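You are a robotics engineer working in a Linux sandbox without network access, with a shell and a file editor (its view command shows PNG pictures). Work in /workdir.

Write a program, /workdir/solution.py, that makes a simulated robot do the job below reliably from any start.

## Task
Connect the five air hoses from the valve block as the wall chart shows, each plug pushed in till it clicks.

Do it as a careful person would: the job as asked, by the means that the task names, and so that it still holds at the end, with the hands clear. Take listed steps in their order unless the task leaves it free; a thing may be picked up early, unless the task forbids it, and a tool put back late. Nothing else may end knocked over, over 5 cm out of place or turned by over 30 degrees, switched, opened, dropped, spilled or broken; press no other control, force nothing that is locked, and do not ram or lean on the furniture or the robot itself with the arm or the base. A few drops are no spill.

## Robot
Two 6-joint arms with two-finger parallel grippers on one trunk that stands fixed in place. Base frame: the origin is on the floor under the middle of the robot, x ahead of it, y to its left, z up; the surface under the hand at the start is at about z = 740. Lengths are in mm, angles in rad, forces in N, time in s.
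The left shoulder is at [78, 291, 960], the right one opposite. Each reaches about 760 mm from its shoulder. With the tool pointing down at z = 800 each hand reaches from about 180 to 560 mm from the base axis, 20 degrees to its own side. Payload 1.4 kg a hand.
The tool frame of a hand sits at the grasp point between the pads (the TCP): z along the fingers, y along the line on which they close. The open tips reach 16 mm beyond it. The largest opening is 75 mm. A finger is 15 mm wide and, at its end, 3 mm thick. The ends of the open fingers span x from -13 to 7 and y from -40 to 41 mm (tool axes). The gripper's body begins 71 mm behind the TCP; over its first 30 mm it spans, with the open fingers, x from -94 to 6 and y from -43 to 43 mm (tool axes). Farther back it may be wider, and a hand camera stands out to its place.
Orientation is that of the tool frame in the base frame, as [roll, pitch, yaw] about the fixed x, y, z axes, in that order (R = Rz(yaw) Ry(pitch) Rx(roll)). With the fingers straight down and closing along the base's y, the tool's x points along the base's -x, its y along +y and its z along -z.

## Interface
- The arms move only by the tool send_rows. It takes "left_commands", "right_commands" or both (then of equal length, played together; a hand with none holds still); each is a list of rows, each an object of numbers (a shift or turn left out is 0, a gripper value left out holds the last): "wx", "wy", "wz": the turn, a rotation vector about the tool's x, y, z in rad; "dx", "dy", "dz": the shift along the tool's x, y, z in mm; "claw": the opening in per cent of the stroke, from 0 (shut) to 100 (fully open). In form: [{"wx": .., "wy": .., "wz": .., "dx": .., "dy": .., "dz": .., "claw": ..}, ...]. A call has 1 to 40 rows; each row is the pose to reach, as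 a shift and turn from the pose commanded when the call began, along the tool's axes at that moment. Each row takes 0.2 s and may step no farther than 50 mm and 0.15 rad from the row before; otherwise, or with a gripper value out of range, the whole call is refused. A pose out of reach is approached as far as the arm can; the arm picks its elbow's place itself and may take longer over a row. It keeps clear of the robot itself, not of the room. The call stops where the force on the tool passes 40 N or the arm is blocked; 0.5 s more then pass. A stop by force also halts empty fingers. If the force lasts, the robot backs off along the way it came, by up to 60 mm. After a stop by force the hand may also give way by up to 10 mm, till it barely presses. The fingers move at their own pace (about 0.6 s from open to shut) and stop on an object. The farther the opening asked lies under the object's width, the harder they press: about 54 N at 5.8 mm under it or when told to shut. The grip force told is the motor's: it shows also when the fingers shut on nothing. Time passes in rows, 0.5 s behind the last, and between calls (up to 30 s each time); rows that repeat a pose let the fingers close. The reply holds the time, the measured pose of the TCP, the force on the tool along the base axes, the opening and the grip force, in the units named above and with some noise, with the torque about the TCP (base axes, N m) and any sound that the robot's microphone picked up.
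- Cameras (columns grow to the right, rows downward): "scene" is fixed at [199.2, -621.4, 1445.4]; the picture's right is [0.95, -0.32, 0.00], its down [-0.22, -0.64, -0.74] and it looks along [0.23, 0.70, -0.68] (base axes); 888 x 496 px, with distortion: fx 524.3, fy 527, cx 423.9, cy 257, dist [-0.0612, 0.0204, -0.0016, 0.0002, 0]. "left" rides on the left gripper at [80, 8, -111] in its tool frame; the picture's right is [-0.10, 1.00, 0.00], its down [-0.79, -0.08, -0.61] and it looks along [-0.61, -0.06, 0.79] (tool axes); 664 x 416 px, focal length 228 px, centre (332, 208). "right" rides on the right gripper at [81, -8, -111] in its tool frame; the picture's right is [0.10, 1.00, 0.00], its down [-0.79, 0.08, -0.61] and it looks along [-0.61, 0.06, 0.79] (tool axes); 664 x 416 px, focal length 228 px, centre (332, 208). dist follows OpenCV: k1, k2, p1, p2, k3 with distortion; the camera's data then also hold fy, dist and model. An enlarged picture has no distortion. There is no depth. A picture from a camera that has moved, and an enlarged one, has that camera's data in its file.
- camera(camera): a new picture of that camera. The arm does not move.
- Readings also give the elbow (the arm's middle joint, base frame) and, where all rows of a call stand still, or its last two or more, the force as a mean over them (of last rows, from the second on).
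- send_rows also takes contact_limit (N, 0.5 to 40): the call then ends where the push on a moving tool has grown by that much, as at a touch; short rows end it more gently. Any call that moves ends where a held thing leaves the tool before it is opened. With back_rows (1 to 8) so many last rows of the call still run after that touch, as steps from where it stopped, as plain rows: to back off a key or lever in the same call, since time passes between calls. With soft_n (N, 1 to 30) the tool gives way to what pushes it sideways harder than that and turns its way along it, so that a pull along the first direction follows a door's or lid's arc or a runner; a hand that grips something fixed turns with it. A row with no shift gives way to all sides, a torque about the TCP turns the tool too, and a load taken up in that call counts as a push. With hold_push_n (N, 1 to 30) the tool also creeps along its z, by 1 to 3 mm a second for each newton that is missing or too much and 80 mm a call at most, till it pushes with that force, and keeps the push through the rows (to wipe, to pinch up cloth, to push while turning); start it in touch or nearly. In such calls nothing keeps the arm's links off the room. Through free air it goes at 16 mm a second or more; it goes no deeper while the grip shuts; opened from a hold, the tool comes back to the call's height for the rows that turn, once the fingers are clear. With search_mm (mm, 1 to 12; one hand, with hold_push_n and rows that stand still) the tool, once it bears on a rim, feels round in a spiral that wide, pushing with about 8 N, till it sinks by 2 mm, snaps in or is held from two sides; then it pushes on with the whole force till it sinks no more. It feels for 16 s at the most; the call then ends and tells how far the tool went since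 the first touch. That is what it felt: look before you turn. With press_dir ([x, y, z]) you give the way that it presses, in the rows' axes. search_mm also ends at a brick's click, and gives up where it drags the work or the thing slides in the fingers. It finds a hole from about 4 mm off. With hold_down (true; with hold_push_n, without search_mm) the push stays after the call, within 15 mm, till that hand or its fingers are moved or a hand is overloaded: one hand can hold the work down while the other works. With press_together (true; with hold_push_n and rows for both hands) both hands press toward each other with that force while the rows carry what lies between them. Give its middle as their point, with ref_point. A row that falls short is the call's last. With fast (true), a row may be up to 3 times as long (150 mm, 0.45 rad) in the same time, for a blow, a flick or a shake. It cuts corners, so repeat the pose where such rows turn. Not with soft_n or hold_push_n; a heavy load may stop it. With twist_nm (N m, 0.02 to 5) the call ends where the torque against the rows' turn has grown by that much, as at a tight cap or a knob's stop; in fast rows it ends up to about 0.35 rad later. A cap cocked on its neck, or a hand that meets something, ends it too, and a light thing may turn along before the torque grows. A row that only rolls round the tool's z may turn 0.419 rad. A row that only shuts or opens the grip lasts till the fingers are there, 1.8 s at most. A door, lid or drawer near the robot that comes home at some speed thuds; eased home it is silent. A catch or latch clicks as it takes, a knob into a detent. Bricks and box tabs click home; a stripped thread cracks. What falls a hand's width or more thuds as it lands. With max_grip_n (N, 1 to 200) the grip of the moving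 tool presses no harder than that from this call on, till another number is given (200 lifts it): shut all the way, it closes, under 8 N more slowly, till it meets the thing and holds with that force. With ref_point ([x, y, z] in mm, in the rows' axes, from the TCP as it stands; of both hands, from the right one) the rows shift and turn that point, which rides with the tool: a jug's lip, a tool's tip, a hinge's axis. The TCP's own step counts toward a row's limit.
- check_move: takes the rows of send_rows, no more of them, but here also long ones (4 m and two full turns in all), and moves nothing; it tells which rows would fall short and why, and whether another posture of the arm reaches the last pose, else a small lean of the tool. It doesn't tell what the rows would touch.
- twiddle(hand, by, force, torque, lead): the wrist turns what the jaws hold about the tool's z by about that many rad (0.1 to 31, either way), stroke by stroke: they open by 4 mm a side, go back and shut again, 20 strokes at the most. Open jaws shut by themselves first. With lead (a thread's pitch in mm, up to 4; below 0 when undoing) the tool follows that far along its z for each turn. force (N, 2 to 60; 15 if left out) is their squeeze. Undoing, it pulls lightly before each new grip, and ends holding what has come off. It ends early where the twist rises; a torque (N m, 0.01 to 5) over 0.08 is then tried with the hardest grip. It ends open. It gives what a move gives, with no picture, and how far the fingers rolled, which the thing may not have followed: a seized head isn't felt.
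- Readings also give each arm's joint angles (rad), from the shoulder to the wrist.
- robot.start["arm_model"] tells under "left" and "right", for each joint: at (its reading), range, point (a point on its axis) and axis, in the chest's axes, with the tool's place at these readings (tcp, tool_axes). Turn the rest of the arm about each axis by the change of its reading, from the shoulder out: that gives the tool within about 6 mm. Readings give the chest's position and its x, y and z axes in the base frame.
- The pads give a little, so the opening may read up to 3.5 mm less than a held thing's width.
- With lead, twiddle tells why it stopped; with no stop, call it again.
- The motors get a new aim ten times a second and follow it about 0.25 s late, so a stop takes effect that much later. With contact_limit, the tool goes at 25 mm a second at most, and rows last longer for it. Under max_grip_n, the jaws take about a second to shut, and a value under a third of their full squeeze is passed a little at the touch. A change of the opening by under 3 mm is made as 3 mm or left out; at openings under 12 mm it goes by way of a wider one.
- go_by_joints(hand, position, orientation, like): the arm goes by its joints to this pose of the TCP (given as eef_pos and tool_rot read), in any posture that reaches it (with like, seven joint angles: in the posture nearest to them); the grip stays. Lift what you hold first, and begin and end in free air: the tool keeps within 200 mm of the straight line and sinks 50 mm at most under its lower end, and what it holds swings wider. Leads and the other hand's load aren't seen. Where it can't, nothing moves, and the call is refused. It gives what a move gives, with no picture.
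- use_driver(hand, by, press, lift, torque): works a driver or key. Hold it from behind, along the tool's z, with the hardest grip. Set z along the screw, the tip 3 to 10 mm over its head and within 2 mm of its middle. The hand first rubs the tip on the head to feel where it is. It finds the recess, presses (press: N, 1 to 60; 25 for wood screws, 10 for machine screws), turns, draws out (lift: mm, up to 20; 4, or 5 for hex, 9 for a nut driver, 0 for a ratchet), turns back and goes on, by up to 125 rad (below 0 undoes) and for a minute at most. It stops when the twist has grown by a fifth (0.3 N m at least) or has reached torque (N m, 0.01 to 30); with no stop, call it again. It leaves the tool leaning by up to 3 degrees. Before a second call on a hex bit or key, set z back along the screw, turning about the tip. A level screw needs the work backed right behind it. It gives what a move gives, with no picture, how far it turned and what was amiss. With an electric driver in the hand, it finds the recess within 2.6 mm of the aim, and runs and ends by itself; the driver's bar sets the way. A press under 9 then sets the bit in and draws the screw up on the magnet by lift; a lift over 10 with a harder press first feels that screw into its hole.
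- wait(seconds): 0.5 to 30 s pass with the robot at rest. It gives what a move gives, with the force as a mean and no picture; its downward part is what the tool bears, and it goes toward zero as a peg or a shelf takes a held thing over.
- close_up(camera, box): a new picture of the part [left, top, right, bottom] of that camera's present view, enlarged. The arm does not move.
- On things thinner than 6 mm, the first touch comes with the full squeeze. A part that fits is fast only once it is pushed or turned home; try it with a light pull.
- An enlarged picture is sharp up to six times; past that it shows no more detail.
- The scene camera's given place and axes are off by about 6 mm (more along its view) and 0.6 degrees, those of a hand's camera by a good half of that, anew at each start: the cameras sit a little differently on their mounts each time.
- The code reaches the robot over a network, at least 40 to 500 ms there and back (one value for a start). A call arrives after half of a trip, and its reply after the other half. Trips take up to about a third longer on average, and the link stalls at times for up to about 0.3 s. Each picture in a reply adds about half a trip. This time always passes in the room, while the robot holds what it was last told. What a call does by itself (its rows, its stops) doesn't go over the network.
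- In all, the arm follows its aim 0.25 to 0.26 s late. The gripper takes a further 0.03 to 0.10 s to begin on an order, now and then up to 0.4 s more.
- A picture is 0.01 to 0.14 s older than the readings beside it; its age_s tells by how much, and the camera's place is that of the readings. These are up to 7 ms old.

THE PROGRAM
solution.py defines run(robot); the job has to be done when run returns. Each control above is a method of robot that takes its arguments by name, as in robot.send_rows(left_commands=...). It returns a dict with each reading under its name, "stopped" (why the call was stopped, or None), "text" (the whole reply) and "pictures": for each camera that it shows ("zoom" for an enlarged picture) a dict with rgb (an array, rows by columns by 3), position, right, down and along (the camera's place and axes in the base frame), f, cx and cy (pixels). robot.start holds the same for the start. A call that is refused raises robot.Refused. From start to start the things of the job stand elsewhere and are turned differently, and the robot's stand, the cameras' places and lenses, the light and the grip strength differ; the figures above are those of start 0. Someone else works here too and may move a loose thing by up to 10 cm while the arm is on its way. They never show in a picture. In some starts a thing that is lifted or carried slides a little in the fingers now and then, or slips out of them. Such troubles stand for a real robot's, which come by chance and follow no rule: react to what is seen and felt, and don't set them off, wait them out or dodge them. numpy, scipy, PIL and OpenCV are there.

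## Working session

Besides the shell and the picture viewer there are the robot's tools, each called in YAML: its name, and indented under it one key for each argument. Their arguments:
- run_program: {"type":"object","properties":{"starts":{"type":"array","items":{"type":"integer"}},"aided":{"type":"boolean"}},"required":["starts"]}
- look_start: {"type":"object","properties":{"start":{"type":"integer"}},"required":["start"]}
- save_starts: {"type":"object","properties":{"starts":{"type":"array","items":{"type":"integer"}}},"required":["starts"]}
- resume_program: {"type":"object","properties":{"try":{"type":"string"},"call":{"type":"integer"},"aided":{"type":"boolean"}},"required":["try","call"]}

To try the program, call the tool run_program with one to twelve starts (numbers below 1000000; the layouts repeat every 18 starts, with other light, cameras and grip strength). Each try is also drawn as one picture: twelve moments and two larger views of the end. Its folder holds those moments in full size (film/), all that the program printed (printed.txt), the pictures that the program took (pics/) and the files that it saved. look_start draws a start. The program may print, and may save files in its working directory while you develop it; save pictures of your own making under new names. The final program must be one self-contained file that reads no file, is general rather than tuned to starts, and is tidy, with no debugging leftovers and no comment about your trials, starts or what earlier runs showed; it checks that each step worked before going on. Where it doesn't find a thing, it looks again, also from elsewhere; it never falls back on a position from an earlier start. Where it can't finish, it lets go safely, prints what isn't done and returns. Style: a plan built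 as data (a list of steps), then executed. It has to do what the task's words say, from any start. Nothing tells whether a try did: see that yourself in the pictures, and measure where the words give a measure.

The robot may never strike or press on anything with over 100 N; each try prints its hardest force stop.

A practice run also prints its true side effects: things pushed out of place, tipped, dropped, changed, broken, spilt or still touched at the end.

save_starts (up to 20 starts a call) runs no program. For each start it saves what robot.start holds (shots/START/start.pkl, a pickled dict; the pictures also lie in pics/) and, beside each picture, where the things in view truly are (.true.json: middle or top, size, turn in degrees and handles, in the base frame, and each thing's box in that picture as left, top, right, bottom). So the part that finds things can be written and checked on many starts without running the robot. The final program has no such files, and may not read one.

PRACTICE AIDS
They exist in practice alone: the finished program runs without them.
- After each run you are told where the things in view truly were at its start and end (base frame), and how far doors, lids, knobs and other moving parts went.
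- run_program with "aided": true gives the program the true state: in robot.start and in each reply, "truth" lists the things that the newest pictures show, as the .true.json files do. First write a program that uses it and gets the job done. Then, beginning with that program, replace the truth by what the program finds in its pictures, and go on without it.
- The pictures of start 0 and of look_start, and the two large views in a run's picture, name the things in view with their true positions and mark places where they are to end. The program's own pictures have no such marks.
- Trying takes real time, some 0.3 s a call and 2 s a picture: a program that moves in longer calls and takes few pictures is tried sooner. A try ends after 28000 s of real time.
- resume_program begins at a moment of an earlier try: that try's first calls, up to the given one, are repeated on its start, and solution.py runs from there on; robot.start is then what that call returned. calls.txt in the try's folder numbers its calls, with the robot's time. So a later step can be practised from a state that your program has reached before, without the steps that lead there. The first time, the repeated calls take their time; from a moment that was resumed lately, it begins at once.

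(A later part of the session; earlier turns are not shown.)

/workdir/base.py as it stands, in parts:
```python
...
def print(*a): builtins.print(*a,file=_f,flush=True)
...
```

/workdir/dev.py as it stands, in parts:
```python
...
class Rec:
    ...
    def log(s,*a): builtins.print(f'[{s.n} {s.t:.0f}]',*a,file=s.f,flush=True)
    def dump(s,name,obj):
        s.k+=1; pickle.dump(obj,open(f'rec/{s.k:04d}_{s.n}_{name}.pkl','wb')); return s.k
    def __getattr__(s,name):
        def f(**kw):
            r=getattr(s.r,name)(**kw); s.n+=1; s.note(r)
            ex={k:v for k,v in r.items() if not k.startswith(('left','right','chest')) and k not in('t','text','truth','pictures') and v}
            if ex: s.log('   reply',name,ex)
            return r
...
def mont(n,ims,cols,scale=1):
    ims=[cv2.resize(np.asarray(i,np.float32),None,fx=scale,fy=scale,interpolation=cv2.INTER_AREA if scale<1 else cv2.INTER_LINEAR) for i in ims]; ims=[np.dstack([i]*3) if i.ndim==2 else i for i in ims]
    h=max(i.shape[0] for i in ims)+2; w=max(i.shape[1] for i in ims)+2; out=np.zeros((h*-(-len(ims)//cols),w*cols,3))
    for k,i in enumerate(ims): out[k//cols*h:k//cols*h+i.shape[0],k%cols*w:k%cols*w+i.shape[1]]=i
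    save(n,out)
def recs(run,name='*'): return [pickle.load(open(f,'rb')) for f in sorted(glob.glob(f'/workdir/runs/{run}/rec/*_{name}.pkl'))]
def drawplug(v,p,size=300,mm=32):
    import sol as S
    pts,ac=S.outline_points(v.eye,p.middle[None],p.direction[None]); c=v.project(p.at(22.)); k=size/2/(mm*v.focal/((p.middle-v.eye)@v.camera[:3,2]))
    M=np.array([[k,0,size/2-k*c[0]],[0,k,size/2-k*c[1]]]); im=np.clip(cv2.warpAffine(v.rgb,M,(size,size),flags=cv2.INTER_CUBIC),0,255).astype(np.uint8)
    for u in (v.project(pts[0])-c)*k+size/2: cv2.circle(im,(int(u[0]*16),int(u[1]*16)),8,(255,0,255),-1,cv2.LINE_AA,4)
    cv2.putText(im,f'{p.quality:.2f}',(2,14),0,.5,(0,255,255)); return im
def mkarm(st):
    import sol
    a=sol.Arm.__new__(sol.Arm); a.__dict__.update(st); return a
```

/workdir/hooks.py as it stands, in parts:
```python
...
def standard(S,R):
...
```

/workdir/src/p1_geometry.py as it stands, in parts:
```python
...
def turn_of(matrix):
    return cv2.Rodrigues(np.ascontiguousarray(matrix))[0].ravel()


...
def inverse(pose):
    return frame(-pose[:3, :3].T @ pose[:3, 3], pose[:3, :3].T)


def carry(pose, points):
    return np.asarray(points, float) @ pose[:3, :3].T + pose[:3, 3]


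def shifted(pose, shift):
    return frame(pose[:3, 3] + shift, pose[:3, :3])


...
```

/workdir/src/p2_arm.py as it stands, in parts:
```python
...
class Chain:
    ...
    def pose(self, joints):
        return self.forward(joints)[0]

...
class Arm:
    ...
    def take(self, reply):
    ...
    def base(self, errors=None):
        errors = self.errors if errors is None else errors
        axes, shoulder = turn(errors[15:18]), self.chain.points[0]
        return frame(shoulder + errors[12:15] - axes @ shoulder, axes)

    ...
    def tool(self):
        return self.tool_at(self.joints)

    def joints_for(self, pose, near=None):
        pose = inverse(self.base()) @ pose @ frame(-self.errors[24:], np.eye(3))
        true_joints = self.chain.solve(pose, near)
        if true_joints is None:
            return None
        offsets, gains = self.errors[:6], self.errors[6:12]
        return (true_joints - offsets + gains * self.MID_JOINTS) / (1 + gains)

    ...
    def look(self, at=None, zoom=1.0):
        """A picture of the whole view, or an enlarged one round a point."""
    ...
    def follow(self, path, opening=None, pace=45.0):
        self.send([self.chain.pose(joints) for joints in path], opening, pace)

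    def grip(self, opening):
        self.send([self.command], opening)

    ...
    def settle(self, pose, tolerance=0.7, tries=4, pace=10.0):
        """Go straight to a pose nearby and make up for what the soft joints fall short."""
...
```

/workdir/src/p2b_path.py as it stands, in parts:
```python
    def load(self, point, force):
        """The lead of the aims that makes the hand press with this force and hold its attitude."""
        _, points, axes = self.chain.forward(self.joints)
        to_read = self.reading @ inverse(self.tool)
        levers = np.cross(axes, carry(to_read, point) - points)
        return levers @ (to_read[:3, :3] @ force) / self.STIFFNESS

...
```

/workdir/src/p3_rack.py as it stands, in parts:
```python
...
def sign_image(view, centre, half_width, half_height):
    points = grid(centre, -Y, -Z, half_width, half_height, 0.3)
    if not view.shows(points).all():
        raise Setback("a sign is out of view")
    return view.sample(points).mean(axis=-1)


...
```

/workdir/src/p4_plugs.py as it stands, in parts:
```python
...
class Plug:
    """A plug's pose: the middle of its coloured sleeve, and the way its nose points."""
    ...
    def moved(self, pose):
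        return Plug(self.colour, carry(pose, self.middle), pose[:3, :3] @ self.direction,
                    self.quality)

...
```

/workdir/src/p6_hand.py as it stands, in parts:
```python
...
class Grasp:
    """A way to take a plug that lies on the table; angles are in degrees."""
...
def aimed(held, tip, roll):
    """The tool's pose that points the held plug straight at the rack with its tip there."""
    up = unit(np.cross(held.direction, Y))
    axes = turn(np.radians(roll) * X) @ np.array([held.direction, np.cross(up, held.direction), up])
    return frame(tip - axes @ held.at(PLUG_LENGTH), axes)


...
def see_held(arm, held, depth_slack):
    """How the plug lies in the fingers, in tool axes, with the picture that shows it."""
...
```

```bash
cd /workdir && awk -F'[][ ]' '$2>=137 && $2<=146' runs/015_start0/log.txt | cut -c1-200; sed -n 138,146p runs/015_start0/calls.txt | cut -c1-250; echo; awk -F'[][ ]' '$2>=168 && $2<=192' runs/015_start6/log.txt | cut -c1-200
```

```text
[137 208]   fit 42 red [-23.86  72.57  42.36] [1.   0.01 0.06] q 0.54 off [ 0.09 -0.    0.05]
[137 208]   held heel s 8.9 depth 7.0 y -0.1 tilt 25.6 skew 0.2 w 12.0
[137 208]   hole 43 [ 0.   72.73 44.55] tip [ 5.68 72.98 44.23] [-0.73 -0.33 -1.74]
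[137 208] PECK 7 trim [-0.13 -0.53] miss [-0.11 -0.14] tip [0.79 1.06 0.29] | miss2 [0.33 1.97] tip2 [5.68 0.98 2.23] [([424.0, 122.0, 780.0], 93)] [([427.0, 122.0, 781.0], 93)]
[138 211]     l 3 [-33.25  73.15  51.13] lead [-12.  -4. -22. -85.  20.   0.] w 12.0 F [-8.3, 2.0, -1.1]
[138 211] F 4 tip [ 3.91  1.24 -0.43]
[139 212]     l 2 [-35.41  72.94  51.39] lead [-3.  3. -2. -9. -5.  4.] w 12.0 F [-0.5, -0.1, 1.7]
[139 212] F 0 tip [ 1.69  0.8  -0.43]
[140 213]     l 2 [-52.63  75.74  44.48] lead [ 0.  3.  5.  5. -9.  3.] w 12.0 F [1.2, 0.3, 0.1]
[140 213] F -3 tip [-16.23   3.35  -9.66]
[141 215]     l 2 [-96.84  83.05  33.62] lead [-1. -3.  1. -2. -6. -1.] w 12.0 F [2.5, -1.7, -2.9]
[141 215] F -6 tip [-61.86  10.6  -24.17]
[142 216]     l 3 [-149.86   88.58   32.17] lead [-1. -6.  4. -4. -1.  1.] w 12.0 F [1.8, -0.5, -1.7]
[142 216] F -7 tip [-115.45   16.13  -26.8 ]
[143 217]     l 3 [-150.41   84.54   36.01] lead [  77. -115.  116. -139.   89.   83.] w 12.0 F [2.9, -0.2, 1.5]
[143 217] F 0 tip [-115.33   12.2   -21.53]
[144 220]     l 12 [-42.85  82.88  23.84] lead [  24. -126.  120. -201.   61.   45.] w 12.0 F [-9.3, 2.0, 7.8]
[145 220]   fit 44 red [-36.54  83.26  12.93] [ 0.99 -0.02 -0.11] q 0.59 off [-0.09 -0.01 -0.07]
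[145 220]   held heel s 8.9 depth 6.9 y -0.1 tilt 25.3 skew -0.2 w 12.0
[145 220]   hole 45 None tip [-7.14 82.52  9.57] None
[146 222]     l 2 [-40.27  81.9   22.62] lead [  30. -160.  123. -247.   86.   54.] w 12.0 F [-5.9, 1.7, 0.8]
[146 222] F 5 tip [ -4.88   9.59 -34.18]
138 210.8 s send_rows
139 212.1 s send_rows
140 213.3 s send_rows
141 214.6 s send_rows
142 215.9 s send_rows
143 216.9 s send_rows
144 220.2 s send_rows
145 220.5 s close_up
146 222.4 s send_rows

[168 200]     l 11 [-36.88  73.36  50.66] lead [ -7.   3.  -6. -47.   5.  -3.] w 12.2 F [-6.4, 3.0, -0.1]
[169 200]   fit 52 red [-27.76  73.42  41.17] [1.  0.  0.1] q 0.57 off [ 0.02  0.02 -0.1 ]
[169 200]   held heel s 7.7 depth 6.7 y -0.1 tilt 23.5 skew 0.1 w 12.2
[169 200]   hole 53 [ 0.   73.46 43.14] tip [ 1.7  73.52 44.04] [-0.56 -0.09 -1.37]
[170 202]     l 2 [-34.99  73.71  51.17] lead [ -13.  -13.  -19. -106.   22.   -1.] w 12.2 F [-3.0, 0.1, 0.6]
[170 202] F 5 tip [ 3.4   1.93 -0.17]
[171 202]     l 2 [-33.24  74.25  51.41] lead [ -17.  -15.  -40. -163.   47.   -2.] w 12.2 F [-7.6, 1.3, 1.0]
[171 202] F 8 tip [5.16 2.49 0.14]
[172 204]     l 2 [-30.9   74.51  51.93] lead [ -20.  -18.  -41. -189.   50.   -3.] w 12.2 F [-10.9, 1.7, -0.8]
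[172 204] F 9 tip [7.51 2.86 0.7 ]
[173 204]   fit 54 red [-21.64  74.58  42.57] [0.99 0.01 0.1 ] q 0.53 off [-0.01 -0.04 -0.03]
[173 204]   held heel s 7.8 depth 6.8 y -0.1 tilt 24.4 skew 0.0 w 12.2
[173 204]   hole 55 None tip [ 7.82 74.85 45.52] None
[173 204] PECK 10 trim [ 0.53 -1.03] miss [0.11 1.58] tip [1.7  1.52 2.04] | miss2 [0. 0.] tip2 [7.82 2.85 3.52] [([475.0, 122.0, 780.0], 94)] [([479.0, 122.0, 780.0], 95)]
[174 205]     l 2 [-30.52  74.79  52.16] lead [ -24.  -15.  -53. -211.   55.   -4.] w 12.2 F [-11.9, 1.7, -0.6]
[174 205] F 10 tip [7.88 3.16 0.89]
[175 206]     l 2 [-29.85  75.26  52.15] lead [ -24.  -16.  -58. -230.   65.   -2.] w 12.2 F [-14.3, 2.0, 0.6]
[175 206] F 11 tip [8.55 3.57 0.87]
[176 207]     l 2 [-29.48  75.45  52.43] lead [ -27.  -19.  -58. -261.   71.   -4.] w 12.2 F [-14.8, 1.4, 1.1]
[176 207] F 12 tip [8.89 3.84 1.  ]
[177 208]     l 2 [-29.17  75.16  52.71] lead [ -30.  -21.  -63. -282.   75.   -5.] w 12.2 F [-14.1, 0.6, -1.1]
[177 208] F 13 tip [9.21 3.58 1.36]
[178 209]     l 2 [-28.8   75.43  53.2 ] lead [ -31.  -21.  -69. -304.   84.   -5.] w 12.2 F [-17.2, 1.3, -4.2]
[178 209] F 14 tip [9.59 3.88 1.84]
[179 211]    reply send_rows {'stopped': 'stopped in row 2 (left hand): the arm was blocked; the commanded pose is now the measured one', 'stops so far': 1, 'stopped in row 2 (left hand)': 'the arm wa
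[179 211]   ! send_batch the left arm stopped in row 2 (left hand): the arm was blocked; the commanded pose is now the measured one 
[179 211] SETBACK the left arm stopped in row 2 (left hand): the arm was blocked; the commanded pose is now the measured one
[180 212]    reply send_rows {'stops so far': 1}
[180 212]     l 1 [-31.32  73.57  51.7 ] lead [-1.  0. -0.  6. -8. -0.] w 30.0 F [0.5, -0.4, -0.4]
[181 215]    reply send_rows {'stops so far': 1}
[181 215]     l 13 [-193.5   409.65  226.64] lead [  8.  31. -26.  21.  -1.  -5.] w 30.0 F [-1.6, -1.1, -1.1]
[183 215]   fit 57 yellow [-34.54 121.41   7.07] [ 0.13  0.99 -0.08] q 0.58 off [-0.54  4.41  0.42]
[183 215] [Grasp(tilt=29, roll=-7, skew=0, backward=False)]
[184 222]    reply send_rows {'stops so far': 1}
[184 222]     l 24 [-35.21 116.91  53.51] lead [  8.  13.   0.   8. -10.  -3.] w 19.0 F [-2.0, 1.2, 0.0]
[185 222]   fit 58 yellow [-31.43 124.94   6.55] [ 0.1   0.99 -0.  ] q 0.53 off [ 3.11  3.54 -0.1 ]
[186 223]    reply send_rows {'stops so far': 1}
[186 223]     l 3 [-37.69 118.12  31.48] lead [  5.  10.  -5.   8. -18.  -3.] w 19.0 F [-1.3, 1.5, 0.8]
[187 224]    reply send_rows {'stops so far': 1}
[187 224]     l 1 [-35.27 116.47  31.84] lead [  3.   7.  -6.  13. -17.  -3.] w 19.0 F [1.3, -1.2, 0.7]
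[188 225]    reply send_rows {'stops so far': 1}
[188 225]     l 1 [-35.28 116.75  31.93] lead [  3.   6.  -7.  17. -17.  -3.] w 19.0 F [0.9, -0.7, 0.3]
[189 225]    reply send_rows {'stops so far': 1}
[189 225]     l 1 [-35.19 117.22  32.37] lead [  4.   4.  -6.  17. -15.  -5.] w 19.0 F [1.6, -1.5, -1.2]
[189 225]   settle [ 0.28 -0.08 -0.82] [-0.08  0.01  0.13]
[190 227]    reply send_rows {'stops so far': 1}
[190 227]     l 7 [-33.06 117.04  19.42] lead [  5.  11.   1.   3. -14.  -6.] w 19.0 F [-2.6, 0.3, 1.0]
[191 228]    reply send_rows {'stops so far': 1}
[191 228]     l 2 [-32.95 116.95  18.89] lead [  5.  19.   5.  -7. -13.  -7.] w 19.0 F [-1.1, 0.9, 4.6]
[191 228]   settle [ 0.7  -0.17  3.59] [-0.09 -0.09  0.07]
[192 228]   fit 59 yellow [-31.36 124.05   7.32] [ 0.08  1.   -0.  ] q 0.00 off [ 0.07 -0.89  0.08]
[192 228] SETBACK the yellow plug is no longer where it was
```

```bash
cd /workdir && awk -F'[][ ]' '$2>=52 && $2<=53' runs/015_start6/log.txt | cut -c1-200; ls runs/015_start6/rec | head -22 | tr '\n' ' '; cat > rs.py <<'EOF'
from hooks import *
import re
def resume(S,R,run,call,hand='left'):
    "rebuild an arm as it was after that call"
    st=[s for s in recs(run,'arm') if s['hand']==hand][-1]; a=mkarm(st); a.robot=R; a.take(R.start); lead=np.zeros(6)
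    for l in open(f'/workdir/runs/{run}/log.txt'):
        m=re.match(r'\[(\d+) \d+\]\s+'+hand[0]+r' \d+ .*lead \[(.*?)\]',l)
        if m and int(m[1])<=call: lead=np.array(m[2].split(),float)/1000
    a.command=a.chain.pose(a.joints+lead); return a
EOF
cat > solution.py <<'EOF'
import sys; sys.path.insert(0,'/workdir')
from rs import *
def run(robot):
    S=load(); R=Rec(robot); standard(S,R); X,Y,Z=S.X,S.Y,S.Z
    a=resume(S,R,'015_start6',53); so=S.SOCKETS[2]; col='red'
    def truth(): 
        R.dump('v',a.look(S.carry(a.tool,(-14,0,14)),5)); c=S.carry(S.inverse(a.base()),a.tool[:3,3]); return [(t['centre'],t['tilt']) for t in R.truth if t['name']==col+' hose plug' and np.linalg.norm(t['centre']-c)<90]
    def rows(poses): return [dict(zip(("dx","dy","dz","wx","wy","wz"),map(float,(*s[:3,3],*S.turn_of(s[:3,:3]))))) for s in (S.inverse(a.command)@p for p in poses)]
    try:
        g=S.Grasp(29); P=S.Plug(col,np.array([0,0,6.65]),X); held=P.moved(S.inverse(g.pose(P))); held,_=S.see_held(a,held,2.)
        tip=lambda:S.carry(a.tool,held.at(44.6))-so
        q=a.joints_for(S.aimed(held,so+(7,1.3,0.5),0),a.joints)
        a.follow([q+a.load(so,F*X) for F in(6,3,0,0)]); R.log('relaxed',tip(),truth())
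        for F in (18,22,26):
            q=a.joints_for(S.aimed(held,so+(7,1.3,0.5),0),a.joints); base=a.chain.pose(q); d=base[:3,:3]@held.direction
            poses=[a.chain.pose(q+a.load(so,f*X)) for f in np.r_[np.linspace(0,F,8)[1:],[F]*6]]
            poses=[S.shifted(p,-d*min(45,(p[:3,3]-base[:3,3])@d*.5)) for p in poses]
            r=R.send_rows(left_commands=rows(poses),hold_push_n=F,press_dir=[float(x) for x in a.command[:3,:3].T@d]); a.take(r); R.log('PUSH',F,r['text']); R.log(tip(),truth())
            R.log('rot',np.degrees(S.turn_of(a.reading[:3,:3]@base[:3,:3].T)))
            a.take(R.wait(seconds=1)); R.log(tip(),a.reply['left_wrist_force'],truth())
            break
    except Exception as e: R.log(traceback.format_exc()); print('EXC',e)
EOF
```

```text
[52 71]     l 2 [-30.04  74.28  54.49] lead [ -18.  -11.  -47. -181.   52.   -3.] w 12.2 F [-9.0, -0.3, -1.6]
[52 71] F 9 tip [8.43 2.63 3.5 ]
[53 71]   fit 14 red [-21.06  74.29  44.9 ] [1.   0.01 0.01] q 0.51 off [-0.1  -0.03 -0.11]
[53 71]   held heel s 8.9 depth 7.2 y -0.1 tilt 29.6 skew 0.2 w 12.2
[53 71]   hole 15 None tip [ 8.53 74.71 45.31] None
[53 71] PECK 0 trim [0. 0.] miss [-0.4   0.57] tip [0.69 1.26 1.42] | miss2 [0. 0.] tip2 [8.53 2.71 3.31] [([474.0, 122.0, 781.0], 90)] [([480.0, 122.0, 782.0], 90)]
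0001_3_find_socket_row.pkl 0002_28_find_fingertips.pkl 0003_31_find_fingertips.pkl 0004_33_arm.pkl 0005_35_table.pkl 0006_36_fit_plug.pkl 0007_38_fit_plug.pkl 0008_42_fit_plug.pkl 0009_45_fit_plug.pkl 0010_47_fit_plug.pkl 0011_47_find_hole.pkl 0012_49_fit_plug.pkl 0013_49_find_hole.pkl 0014_53_fit_plug.pkl 0015_53_find_hole.pkl 0016_61_fit_plug.pkl 0017_61_find_hole.pkl 0018_65_fit_plug.pkl 0019_65_find_hole.pkl 0020_73_fit_plug.pkl 0021_73_find_hole.pkl 0022_77_fit_plug.pkl 
```

resume_program:
  try: "015_start6"
  call: 53
  aided: true

```text
start 6: the program ran to its end; ended at 79 s after 7 calls; force stops 0; side effects: air red hose a is still touched; picture: runs/016_start6/film.png
truly, at the start (base frame, mm): yellow air hose middle [447.0, -42.0, 743.0]; yellow hose plug middle [464.0, 183.0, 747.0], turned 175.0 degrees; yellow hose plug middle [426.0, -266.0, 747.0], turned -5.0 degrees; blue air hose middle [447.0, 147.0, 743.0]; blue hose plug middle [462.0, 372.0, 747.0], turned 176.0 degrees; blue hose plug middle [428.0, -78.0, 747.0], turned -4.0 degrees; green air hose middle [270.0, 180.0, 743.0]; green hose plug middle [305.0, 403.0, 747.0], turned 170.0 degrees; green hose plug middle [230.0, -42.0, 747.0], turned -10.0 degrees; red air hose middle [284.0, 98.0, 743.0]; red hose plug middle [337.0, 317.0, 747.0], turned 166.0 degrees; red hose plug middle [226.0, -120.0, 747.0], turned -14.0 degrees; white air hose middle [348.0, 29.0, 743.0]; white hose plug middle [361.0, 254.0, 747.0], turned 176.0 degrees; white hose plug middle [330.0, -196.0, 747.0], turned -4.0 degrees
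truly, at the end (base frame, mm): yellow air hose middle [447.0, -42.0, 743.0]; yellow hose plug middle [464.0, 183.0, 747.0], turned 175.0 degrees; yellow hose plug middle [426.0, -266.0, 747.0], turned -5.0 degrees; blue air hose middle [447.0, 147.0, 743.0]; blue hose plug middle [462.0, 372.0, 747.0], turned 176.0 degrees; blue hose plug middle [428.0, -78.0, 747.0], turned -4.0 degrees; green air hose middle [264.0, 181.0, 743.0]; green hose plug middle [305.0, 403.0, 747.0], turned 171.0 degrees; green hose plug middle [228.0, -42.0, 747.0], turned -1.0 degrees; red air hose middle [301.0, 60.0, 753.0]; red hose plug middle [481.0, 122.0, 783.0], turned 81.0 degrees; red hose plug middle [227.0, -118.0, 747.0], turned -8.0 degrees; white air hose middle [348.0, 29.0, 743.0]; white hose plug middle [361.0, 254.0, 747.0], turned 176.0 degrees; white hose plug middle [330.0, -196.0, 747.0], turned -4.0 degrees; copper nozzle middle [375.0, -640.0, 875.0], turned -90.0 degrees
```

```bash
cd /workdir; cat runs/016_start6/log.txt | cut -c1-260
```

```text
[1 71]   fit 1 red [-21.35  74.38  45.12] [1.   0.02 0.01] q 0.52 off [ 0.43 -0.01  0.58]
[1 71]   held heel s 9.1 depth 7.3 y -0.0 tilt 29.6 skew 0.3 w 12.2
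[2 73]     l 4 [-32.76  73.1   52.66] lead [-5.  4. -4. -2. -7. -3.] w 12.2 F [-2.8, 0.2, 0.6]
[3 73] relaxed [5.41 1.12 1.11] [([480.0, 122.0, 782.0], 90)]
[4 77]    reply send_rows {'stopped': 'stopped in row 13 (left hand): the arm was blocked; the commanded pose is now the measured one', 'stops so far': 1, 'stopped in row 13 (left hand)': 'the arm was blocked; the commanded pose is now the measured one'}
[4 77] PUSH 18 t: 77.0
left_eef_pos: [462.8, 115.2, 801.1]
left_tool_rot: [-3.068, 0.519, -3.112]
left_wrist_force: [-1.3, -0.8, -2.3]
left_mean force: [-24.02, 2.9, -5.91]
left_wrist_torque: [0.04, 0.08, -0.01]
left_width: 12.2
left_grasp_force: 56.6
left_joint angles: [0.452, 0.564, 0.0, 1.89, 0.188, 1.735, 0.421]
left_elbow: [204.9, 229.9, 1183.2]
right_eef_pos: [290.4, -459.2, 969.1]
right_tool_rot: [-3.14, -0.131, 3.138]
right_wrist_force: [0.1, 0.2, 0.0]
right_mean force: [-1.02, 0.3, -0.22]
right_wrist_torque: [0.01, 0.0, 0.01]
right_width: 74.9
right_grasp_force: 0.1
right_joint angles: [-0.494, 0.278, 0.0, 1.58, 1.398, 1.634, -0.487]
right_elbow: [141.0, -344.0, 1214.1]
left joints allow a turn about the tool's z of: [2.443, -1.571]
chest position: [0.1, 0.1, 960.0]
chest axes: [[1.0, 0.0, 0.0], [0.0, 1.0, 0.0], [0.0, 0.0, 1.0]]
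stops so far: 1
stopped in row 13 (left hand): the arm was blocked; the commanded pose is now the measured one
[5 77] [6.76 2.15 1.71] [([481.0, 122.0, 783.0], 87)]
[5 77] rot [-0.91  2.62 -0.1 ]
[6 79]    reply wait {'stops so far': 1}
[7 79] [6.87 2.24 1.83] [0.2, -1.2, -0.2] [([481.0, 122.0, 783.0], 87)]
```

```bash
cd /workdir && python -c "
from dev import *
S=load()
v=recs('016_start6','v'); f=recs('015_start6','fit_plug')
mont('v/a.png',[f[5][0][0].rgb,f[6][0][0].rgb,v[0].rgb,v[1].rgb],2,.8)
print(v[0].rgb.shape)
"; ls runs/016_start6 runs/016_start6/film
```

```text
(416, 664, 3)
runs/016_start6:
calls.txt
film
film.png
log.txt
pics
printed.txt
rec
solution.py

runs/016_start6/film:
00_0s.png
01_7s.png
02_18s.png
03_24s.png
04_30s.png
05_36s.png
06_47s.png
07_53s.png
08_59s.png
09_67s.png
10_79s.png
11_79s.png
```

View /workdir/v/a.png

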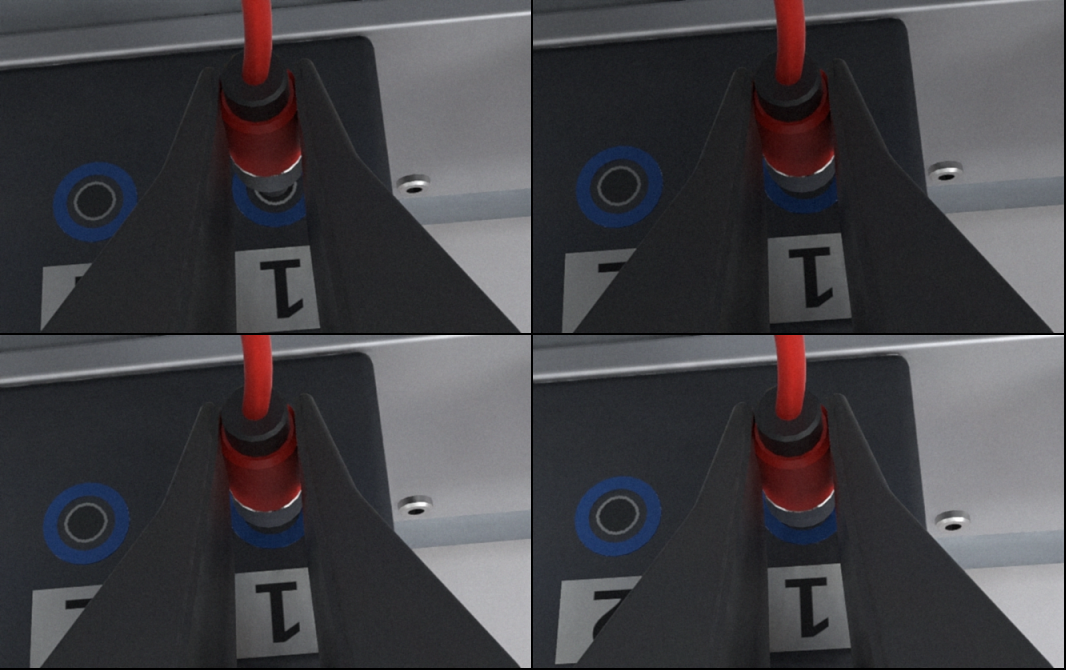

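```bash
cd /workdir && cat > solution.py <<'EOF'
import sys; sys.path.insert(0,'/workdir')
from rs import *
def run(robot):
    S=load(); R=Rec(robot); standard(S,R); X,Y,Z=S.X,S.Y,S.Z
    a=resume(S,R,'015_start6',53); so=S.SOCKETS[2]; col='red'
    def truth(): 
        R.dump('v',a.look(S.carry(a.tool,(-14,0,14)),5)); c=S.carry(S.inverse(a.base()),a.tool[:3,3]); return [(t['centre'],t['tilt']) for t in R.truth if t['name']==col+' hose plug' and np.linalg.norm(t['centre']-c)<90]
    try:
        g=S.Grasp(29); P=S.Plug(col,np.array([0,0,6.65]),X); held=P.moved(S.inverse(g.pose(P))); held,_=S.see_held(a,held,2.)
        tip=lambda:S.carry(a.tool,held.at(44.6))-so
        q=a.joints_for(S.aimed(held,so+(6,1.3,0.5),0),a.joints)
        a.follow([q+a.load(so,F*X) for F in(6,3,0,0)]); R.log('relaxed',tip(),truth()); t0=tip()+so
        a.grip(24); held=P.moved(S.inverse(S.Grasp(50).pose(P)))
        a.settle(S.aimed(held,t0+(1,0,-2),0),pace=3); a.grip(0); held,_=S.see_held(a,held,2.); t0=tip()+so; R.log('regrip',tip(),truth())
        try:
            for F in (3,6,9,12,14,16,18,20,22,24,26,28):
                q=a.joints_for(S.aimed(held,t0*(0,1,1)+tip()[0]*X,0),a.joints); a.follow([q+a.load(so,F*X)]*2); R.log('F',F,tip(),'cart',a.command[:3,3]-a.reading[:3,3],truth())
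        except S.Setback as e: R.log(tip(),truth())
        q=a.joints_for(S.aimed(held,t0*(0,1,1)+tip()[0]*X,0),a.joints)
        for F in (8,0,-4,-8,0): a.follow([q+a.load(so,F*X)]*2); R.log('F',F,tip(),truth())
    except Exception as e: R.log(traceback.format_exc()); print('EXC',e)
EOF
sed -i "s/not in('t','text','truth','pictures')/not in('t','text','truth','pictures','stops so far') and not k.startswith('stopped in')/" dev.py
```

```text
(no output)
```

resume_program:
  try: "015_start6"
  call: 53
  aided: true

```text
start 6: the program ran to its end; ended at 79 s after 10 calls; force stops 0; side effects: air red hose a is still touched; picture: runs/017_start6/film.png
truly, at the start (base frame, mm): yellow air hose middle [447.0, -42.0, 743.0]; yellow hose plug middle [464.0, 183.0, 747.0], turned 175.0 degrees; yellow hose plug middle [426.0, -266.0, 747.0], turned -5.0 degrees; blue air hose middle [447.0, 147.0, 743.0]; blue hose plug middle [462.0, 372.0, 747.0], turned 176.0 degrees; blue hose plug middle [428.0, -78.0, 747.0], turned -4.0 degrees; green air hose middle [270.0, 180.0, 743.0]; green hose plug middle [305.0, 403.0, 747.0], turned 170.0 degrees; green hose plug middle [230.0, -42.0, 747.0], turned -10.0 degrees; red air hose middle [284.0, 98.0, 743.0]; red hose plug middle [337.0, 317.0, 747.0], turned 166.0 degrees; red hose plug middle [226.0, -120.0, 747.0], turned -14.0 degrees; white air hose middle [348.0, 29.0, 743.0]; white hose plug middle [361.0, 254.0, 747.0], turned 176.0 degrees; white hose plug middle [330.0, -196.0, 747.0], turned -4.0 degrees
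truly, at the end (base frame, mm): yellow air hose middle [447.0, -42.0, 743.0]; yellow hose plug middle [464.0, 183.0, 747.0], turned 175.0 degrees; yellow hose plug middle [426.0, -266.0, 747.0], turned -5.0 degrees; blue air hose middle [447.0, 147.0, 743.0]; blue hose plug middle [428.0, -78.0, 747.0], turned -4.0 degrees; green air hose middle [264.0, 181.0, 743.0]; green hose plug middle [228.0, -42.0, 747.0], turned -3.0 degrees; red air hose middle [301.0, 62.0, 751.0]; red hose plug middle [479.0, 123.0, 782.0], turned 93.0 degrees; red hose plug middle [227.0, -118.0, 747.0], turned -7.0 degrees; white air hose middle [348.0, 29.0, 743.0]; white hose plug middle [330.0, -196.0, 747.0], turned -4.0 degrees; copper nozzle middle [375.0, -640.0, 875.0], turned -90.0 degrees; lens barrel middle [375.0, -640.0, 827.0], turned -90.0 degrees; scrap tray middle [405.0, -450.0, 751.0], turned -90.0 degrees; scribing head middle [375.0, -640.0, 766.0], turned -90.0 degrees
EXC the red plug lies askew in the fingers
```

```bash
cd /workdir; cat runs/017_start6/log.txt | cut -c1-200
```

```text
[1 71]   fit 1 red [-21.45  74.43  44.95] [1.   0.01 0.01] q 0.52 off [ 0.33 -0.06  0.61]
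[1 71]   held heel s 9.3 depth 7.3 y -0.1 tilt 29.7 skew 0.2 w 12.2
[2 73]     l 4 [-32.67  73.28  52.83] lead [-2.  3. -0. -4. -4. -0.] w 12.2 F [-1.8, -0.5, 0.1]
[3 73] relaxed [5.41 1.21 1.3 ] [([480.0, 122.0, 782.0], 90)]
[4 74]     l 1 [-32.09  73.55  52.68] lead [ 1.  3. -2.  1.  3.  1.] w 23.9 F [0.3, 0.7, -0.3]
[5 75]     l 3 [-36.6   73.89  46.49] lead [ 4. -8.  7. -7.  5.  1.] w 23.9 F [0.5, 0.2, -0.2]
[6 76]     l 2 [-37.42  72.79  50.  ] lead [ 2. -7.  5. -5.  2. -1.] w 23.9 F [1.4, -0.3, -1.7]
[7 77]     l 1 [-37.79  72.32  49.49] lead [-1. -7.  3. -1.  0. -1.] w 23.9 F [1.3, 0.1, 0.7]
[8 78]     l 1 [-37.8   72.8   49.48] lead [-2. -6. -1.  4. -1. -0.] w 23.9 F [-0.3, 1.2, -0.4]
[8 78]   settle [-0.71 -0.42 -0.05] [ 0.   -0.16 -0.08]
[9 79]     l 1 [-37.93  72.62  49.54] lead [-2. -6.  2. -4.  0. -3.] w 12.2 F [0.3, 0.6, 0.7]
[10 79]   fit 3 red [-23.77  72.41  42.97] [ 1.   -0.04 -0.08] q 0.00 off [ 0.27 -0.2   1.68]
[10 79]   ! see_held the red plug lies askew in the fingers 
[10 79] Traceback (most recent call last):
  File "solution.py", line 14, in run
    a.settle(S.aimed(held,t0+(1,0,-2),0),pace=3); a.grip(0); held,_=S.see_held(a,held,2.); t0=tip()+so; R.log('regrip',tip(),truth())
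                                                                    ~~~~~~~~~~^^^^^^^^^^^
  File "/workdir/hooks.py", line 8, in g
    try: r=f(*a,**k)
           ~^^^^^^^^
  File "sol.py", line 991, in see_held
    raise Setback(f"the {held.colour} plug lies askew in the fingers")
sol.Setback: the red plug lies askew in the fingers
```

```bash
cd /workdir && sed -i 's/a.grip(0); held,_=S.see_held(a,held,2.); t0/a.grip(0); t0/' solution.py && python -c "
from dev import *
S=load()
f=recs('017_start6','fit_plug')[-1]; g=recs('015_start6','fit_plug')[-1]; h=recs('014_start0','fit_plug')
mont('v/a.png',[drawplug(x[0][0],x[2]) for x in (f,g,h[12],h[13],h[14],h[15])],3,1)
"
```

```text
(no output)
```

resume_program:
  try: "015_start6"
  call: 53
  aided: true

```text
start 6: the program ran to its end; ended at 93 s after 34 calls; force stops 0; side effects: air red hose a is still touched; picture: runs/018_start6/film.png
truly, at the start (base frame, mm): yellow air hose middle [447.0, -42.0, 743.0]; yellow hose plug middle [464.0, 183.0, 747.0], turned 175.0 degrees; yellow hose plug middle [426.0, -266.0, 747.0], turned -5.0 degrees; blue air hose middle [447.0, 147.0, 743.0]; blue hose plug middle [462.0, 372.0, 747.0], turned 176.0 degrees; blue hose plug middle [428.0, -78.0, 747.0], turned -4.0 degrees; green air hose middle [270.0, 180.0, 743.0]; green hose plug middle [305.0, 403.0, 747.0], turned 170.0 degrees; green hose plug middle [230.0, -42.0, 747.0], turned -10.0 degrees; red air hose middle [284.0, 98.0, 743.0]; red hose plug middle [337.0, 317.0, 747.0], turned 166.0 degrees; red hose plug middle [226.0, -120.0, 747.0], turned -14.0 degrees; white air hose middle [348.0, 29.0, 743.0]; white hose plug middle [361.0, 254.0, 747.0], turned 176.0 degrees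; white hose plug middle [330.0, -196.0, 747.0], turned -4.0 degrees
truly, at the end (base frame, mm): yellow air hose middle [447.0, -42.0, 743.0]; yellow hose plug middle [464.0, 183.0, 747.0], turned 175.0 degrees; yellow hose plug middle [426.0, -266.0, 747.0], turned -5.0 degrees; blue air hose middle [447.0, 147.0, 743.0]; blue hose plug middle [428.0, -78.0, 747.0], turned -4.0 degrees; green air hose middle [264.0, 181.0, 743.0]; green hose plug middle [226.0, -41.0, 747.0], turned -2.0 degrees; red air hose middle [303.0, 60.0, 751.0]; red hose plug middle [485.0, 122.0, 782.0], turned 93.0 degrees; red hose plug middle [227.0, -118.0, 747.0], turned -7.0 degrees; white air hose middle [348.0, 29.0, 743.0]; white hose plug middle [330.0, -196.0, 747.0], turned -4.0 degrees; copper nozzle middle [375.0, -640.0, 875.0], turned -90.0 degrees; lens barrel middle [375.0, -640.0, 827.0], turned -90.0 degrees; scrap tray middle [405.0, -450.0, 751.0], turned -90.0 degrees; scribing head middle [375.0, -640.0, 766.0], turned -90.0 degrees
```

```bash
cd /workdir; tail -n +12 runs/018_start6/log.txt | cut -c1-200
```

```text
[10 79] regrip [ 5.21  0.24 -0.61] [([479.0, 123.0, 782.0], 91)]
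[11 80]     l 2 [-37.15  73.74  50.59] lead [ -2.  -4. -14. -48.  18.   1.] w 12.2 F [-2.0, 0.8, -2.5]
[12 80] F 3 [6.37 1.87 0.49] cart [13.89 -4.08 13.93] [([479.0, 123.0, 782.0], 91)]
[13 81]     l 2 [-36.18  74.58  50.86] lead [ -8.  -8. -32. -96.  35.   3.] w 12.2 F [-4.4, -1.0, 1.0]
[14 81] F 6 [7.36 2.74 0.84] cart [28.51 -6.74 29.61] [([479.0, 123.0, 782.0], 91)]
[15 82]     l 2 [-35.49  75.13  51.62] lead [ -16.  -10.  -50. -143.   48.    3.] w 12.2 F [-6.6, -0.5, -0.7]
[16 82] F 9 [8.08 3.42 1.78] cart [42.4  -8.35 45.62] [([479.0, 123.0, 782.0], 91)]
[17 83]     l 2 [-34.2   75.29  52.  ] lead [ -23.  -17.  -62. -194.   61.    1.] w 12.2 F [-10.7, -1.1, 1.3]
[18 83] F 12 [9.39 3.8  2.3 ] cart [54.51 -8.86 62.77] [([480.0, 122.0, 782.0], 91)]
[19 84]     l 2 [-32.95  75.46  52.74] lead [ -29.  -19.  -69. -235.   66.   -1.] w 12.2 F [-15.0, 1.3, 0.6]
[20 84] F 14 [10.64  4.18  3.04] cart [62.44 -8.8  74.16] [([481.0, 122.0, 782.0], 91)]
[21 85]     l 2 [-31.66  75.82  52.79] lead [ -33.  -22.  -81. -264.   78.    1.] w 12.2 F [-17.8, 1.1, 0.1]
[22 85] F 16 [11.96  4.53  3.22] cart [70.   -8.62 86.71] [([481.0, 122.0, 782.0], 91)]
[23 87]    reply send_rows {'stopped': 'stopped in row 2 (left hand): the arm was blocked; the commanded pose is now the measured one', 'heard': 'snap'}
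[23 87]   ! send_batch the left arm stopped in row 2 (left hand): the arm was blocked; the commanded pose is now the measured one 
[24 87] [12.02  1.67 -0.54] [([485.0, 122.0, 782.0], 91)]
[25 88]     l 3 [-29.19  74.84  51.43] lead [ -15.  -14.  -38. -126.   32.    1.] w 12.2 F [-7.9, -0.3, -0.8]
[26 88] F 8 [14.41  3.4   1.74] [([485.0, 122.0, 782.0], 91)]
[27 90]     l 3 [-31.24  73.27  49.7 ] lead [-0. -0. -3.  7. -8. -1.] w 12.2 F [-1.6, -0.5, 0.7]
[28 90] F 0 [12.3   1.53 -0.29] [([485.0, 122.0, 782.0], 91)]
[29 90]     l 2 [-32.32  72.35  48.83] lead [  8.   7.  14.  73. -23.  -0.] w 12.2 F [1.4, -0.6, 1.0]
[30 90] F -4 [11.18  0.32 -1.39] [([485.0, 122.0, 782.0], 91)]
[31 92]     l 2 [-34.14  69.52  47.78] lead [ 10.  13.  33. 136. -43.   1.] w 12.2 F [4.3, -1.8, 1.8]
[32 92] F -8 [ 9.31 -2.91 -2.67] [([485.0, 122.0, 782.0], 91)]
[33 93]     l 3 [-31.26  73.57  49.75] lead [ 0.  0. -2.  2. -6.  4.] w 12.2 F [-0.5, -2.4, -0.3]
[34 93] F 0 [12.26  1.71 -0.36] [([485.0, 122.0, 782.0], 91)]
```

View /workdir/v/a.png

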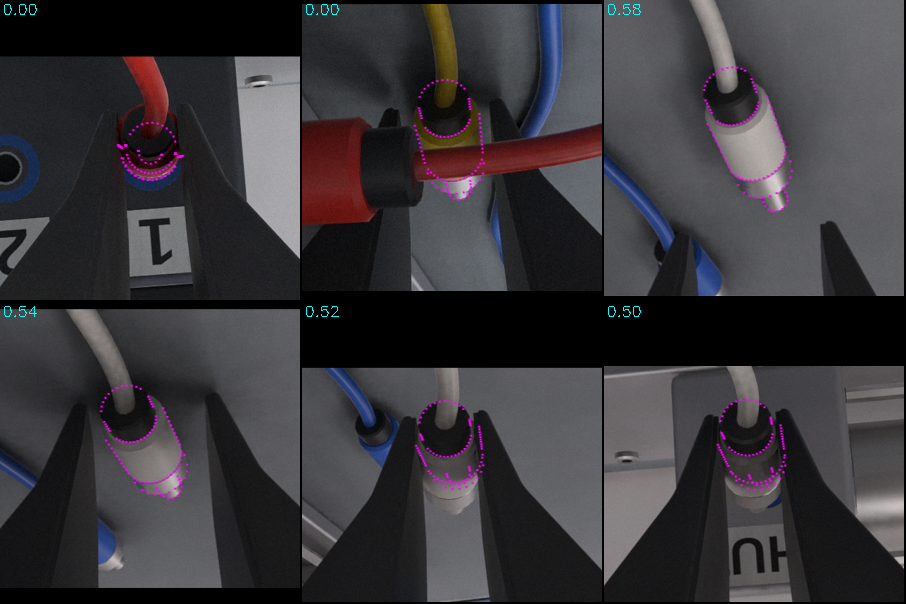

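```bash
cd /workdir && cat > solution.py <<'EOF'
import sys; sys.path.insert(0,'/workdir')
from rs import *
def run(robot):
    S=load(); R=Rec(robot); standard(S,R); X,Y,Z=S.X,S.Y,S.Z
    a=resume(S,R,'015_start6',53); so=S.SOCKETS[2]; col='red'
    def truth(): 
        R.dump('v',a.look(S.carry(a.tool,(-14,0,14)),5)); c=S.carry(S.inverse(a.base()),a.tool[:3,3]); return [(t['centre'],t['tilt']) for t in R.truth if t['name']==col+' hose plug' and np.linalg.norm(t['centre']-c)<90]
    try:
        g=S.Grasp(29); P=S.Plug(col,np.array([0,0,6.65]),X); held=P.moved(S.inverse(g.pose(P))); held,_=S.see_held(a,held,2.)
        tip=lambda:S.carry(a.tool,held.at(44.6))-so
        q=a.joints_for(S.aimed(held,so+(6,1.3,0.5),0),a.joints)
        a.follow([q+a.load(so,F*X) for F in(6,3,0,0)]); R.log('relaxed',tip(),truth()); t0=tip()+so
        for F in (14,16,18,20,22,24,26,28):
            try:
                q=a.joints_for(S.aimed(held,t0*(0,1,1)+12*X,0),a.joints); a.follow([q+a.load(so,f*X) for f in np.r_[np.linspace(0,F,7)[1:],F,F,F,np.linspace(F,0,7)[1:]]]); R.log('F',F,tip(),truth())
            except S.Setback as e: R.log('F',F,tip(),truth())
    except Exception as e: R.log(traceback.format_exc()); print('EXC',e)
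EOF
```

```text
(no output)
```

resume_program:
  try: "015_start6"
  call: 53
  aided: true

```text
start 6: the program ran to its end; ended at 100 s after 19 calls; force stops 0; side effects: air red hose a is still touched; picture: runs/019_start6/film.png
truly, at the start (base frame, mm): yellow air hose middle [447.0, -42.0, 743.0]; yellow hose plug middle [464.0, 183.0, 747.0], turned 175.0 degrees; yellow hose plug middle [426.0, -266.0, 747.0], turned -5.0 degrees; blue air hose middle [447.0, 147.0, 743.0]; blue hose plug middle [462.0, 372.0, 747.0], turned 176.0 degrees; blue hose plug middle [428.0, -78.0, 747.0], turned -4.0 degrees; green air hose middle [270.0, 180.0, 743.0]; green hose plug middle [305.0, 403.0, 747.0], turned 170.0 degrees; green hose plug middle [230.0, -42.0, 747.0], turned -10.0 degrees; red air hose middle [284.0, 98.0, 743.0]; red hose plug middle [337.0, 317.0, 747.0], turned 166.0 degrees; red hose plug middle [226.0, -120.0, 747.0], turned -14.0 degrees; white air hose middle [348.0, 29.0, 743.0]; white hose plug middle [361.0, 254.0, 747.0], turned 176.0 degrees; white hose plug middle [330.0, -196.0, 747.0], turned -4.0 degrees
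truly, at the end (base frame, mm): yellow air hose middle [447.0, -42.0, 743.0]; yellow hose plug middle [464.0, 183.0, 747.0], turned 175.0 degrees; yellow hose plug middle [426.0, -266.0, 747.0], turned -5.0 degrees; blue air hose middle [447.0, 147.0, 743.0]; blue hose plug middle [428.0, -78.0, 747.0], turned -4.0 degrees; green air hose middle [264.0, 181.0, 743.0]; green hose plug middle [225.0, -41.0, 747.0], turned -4.0 degrees; red air hose middle [303.0, 60.0, 752.0]; red hose plug middle [485.0, 122.0, 782.0], turned 87.0 degrees; red hose plug middle [228.0, -118.0, 747.0], turned -5.0 degrees; white air hose middle [348.0, 29.0, 743.0]; white hose plug middle [330.0, -196.0, 747.0], turned -4.0 degrees; copper nozzle middle [375.0, -640.0, 875.0], turned -90.0 degrees; lens barrel middle [375.0, -640.0, 827.0], turned -90.0 degrees; scrap tray middle [405.0, -450.0, 751.0], turned -90.0 degrees; scribing head middle [375.0, -640.0, 766.0], turned -90.0 degrees
```

```bash
cd /workdir; cat runs/019_start6/log.txt | cut -c1-200
```

```text
[1 71]   fit 1 red [-21.46  74.42  44.97] [1.   0.01 0.01] q 0.52 off [ 0.32 -0.07  0.63]
[1 71]   held heel s 9.3 depth 7.3 y -0.1 tilt 29.8 skew 0.2 w 12.2
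[2 73]     l 4 [-32.57  73.28  52.83] lead [-2.  2.  1. -5. -3.  1.] w 12.2 F [-1.5, -0.7, 0.2]
[3 73] relaxed [5.49 1.18 1.3 ] [([480.0, 122.0, 782.0], 90)]
[4 77]     l 15 [-31.16  73.56  53.1 ] lead [ -5.   5.  -1. -23.   1.   2.] w 12.2 F [-0.5, 0.0, 1.8]
[5 77] F 14 [6.75 1.32 0.95] [([481.0, 122.0, 782.0], 89)]
[6 80]     l 15 [-31.05  73.18  53.3 ] lead [ -5.   5.   0. -24.   0.  -2.] w 12.2 F [1.9, -1.5, 2.3]
[7 80] F 16 [6.85 1.03 1.14] [([481.0, 122.0, 782.0], 90)]
[8 84]     l 15 [-31.14  72.31  53.58] lead [ -7.   5.   1. -25.   0.  -5.] w 12.2 F [1.0, -1.2, 2.2]
[9 84] F 18 [6.77 0.19 1.44] [([481.0, 122.0, 782.0], 90)]
[10 88]    reply send_rows {'heard': 'snap'}
[10 88]     l 15 [-27.37  72.16  52.88] lead [-4.  0.  2. -6. -2. -4.] w 12.2 F [0.8, -0.7, 1.9]
[11 88] F 20 [10.67  0.08  1.23] [([486.0, 122.0, 782.0], 90)]
[12 91]     l 15 [-27.19  73.01  52.96] lead [-2.  2. -1. -4. -2. -4.] w 12.2 F [2.1, -1.4, 0.2]
[13 91] F 22 [10.85  1.02  1.35] [([486.0, 122.0, 782.0], 90)]
[14 94]    reply send_rows {'stopped': 'stopped in row 10 (left hand): the arm was blocked; the commanded pose is now the measured one'}
[14 94]   ! send_batch the left arm stopped in row 10 (left hand): the arm was blocked; the commanded pose is now the measured one 
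[15 94] F 24 [11.29  2.12  1.89] [([485.0, 122.0, 782.0], 90)]
[16 96]    reply send_rows {'stopped': 'stopped in row 9 (left hand): the arm was blocked; the commanded pose is now the measured one'}
[16 96]   ! send_batch the left arm stopped in row 9 (left hand): the arm was blocked; the commanded pose is now the measured one 
[17 96] F 26 [11.25  2.25  2.24] [([485.0, 122.0, 782.0], 90)]
[18 100]    reply send_rows {'stopped': 'stopped in row 13 (left hand): the arm was blocked; the commanded pose is now the measured one'}
[18 100]   ! send_batch the left arm stopped in row 13 (left hand): the arm was blocked; the commanded pose is now the measured one 
[19 100] F 28 [11.67  2.27  2.86] [([485.0, 122.0, 782.0], 89)]
```

```bash
cd /workdir && python -c "
from dev import *
S=load()
(a,k,r)=recs('014_start9','read_chart')[0]; cv,lv=a
ims=[v.rgb for v in cv]
e=[S.sign_image(cv[0],row+S.CHART_VALVE_Y*S.Y,20,12.5) for row in S.CHART_ROWS]; f=[S.sign_image(cv[2],row+S.CHART_PORT_Y*S.Y,60,12.5) for row in S.CHART_ROWS]
mont('v/a.png',ims+[np.hstack([np.vstack(e),np.vstack(f)])],2,.7)
"
```

```text
(no output)
```

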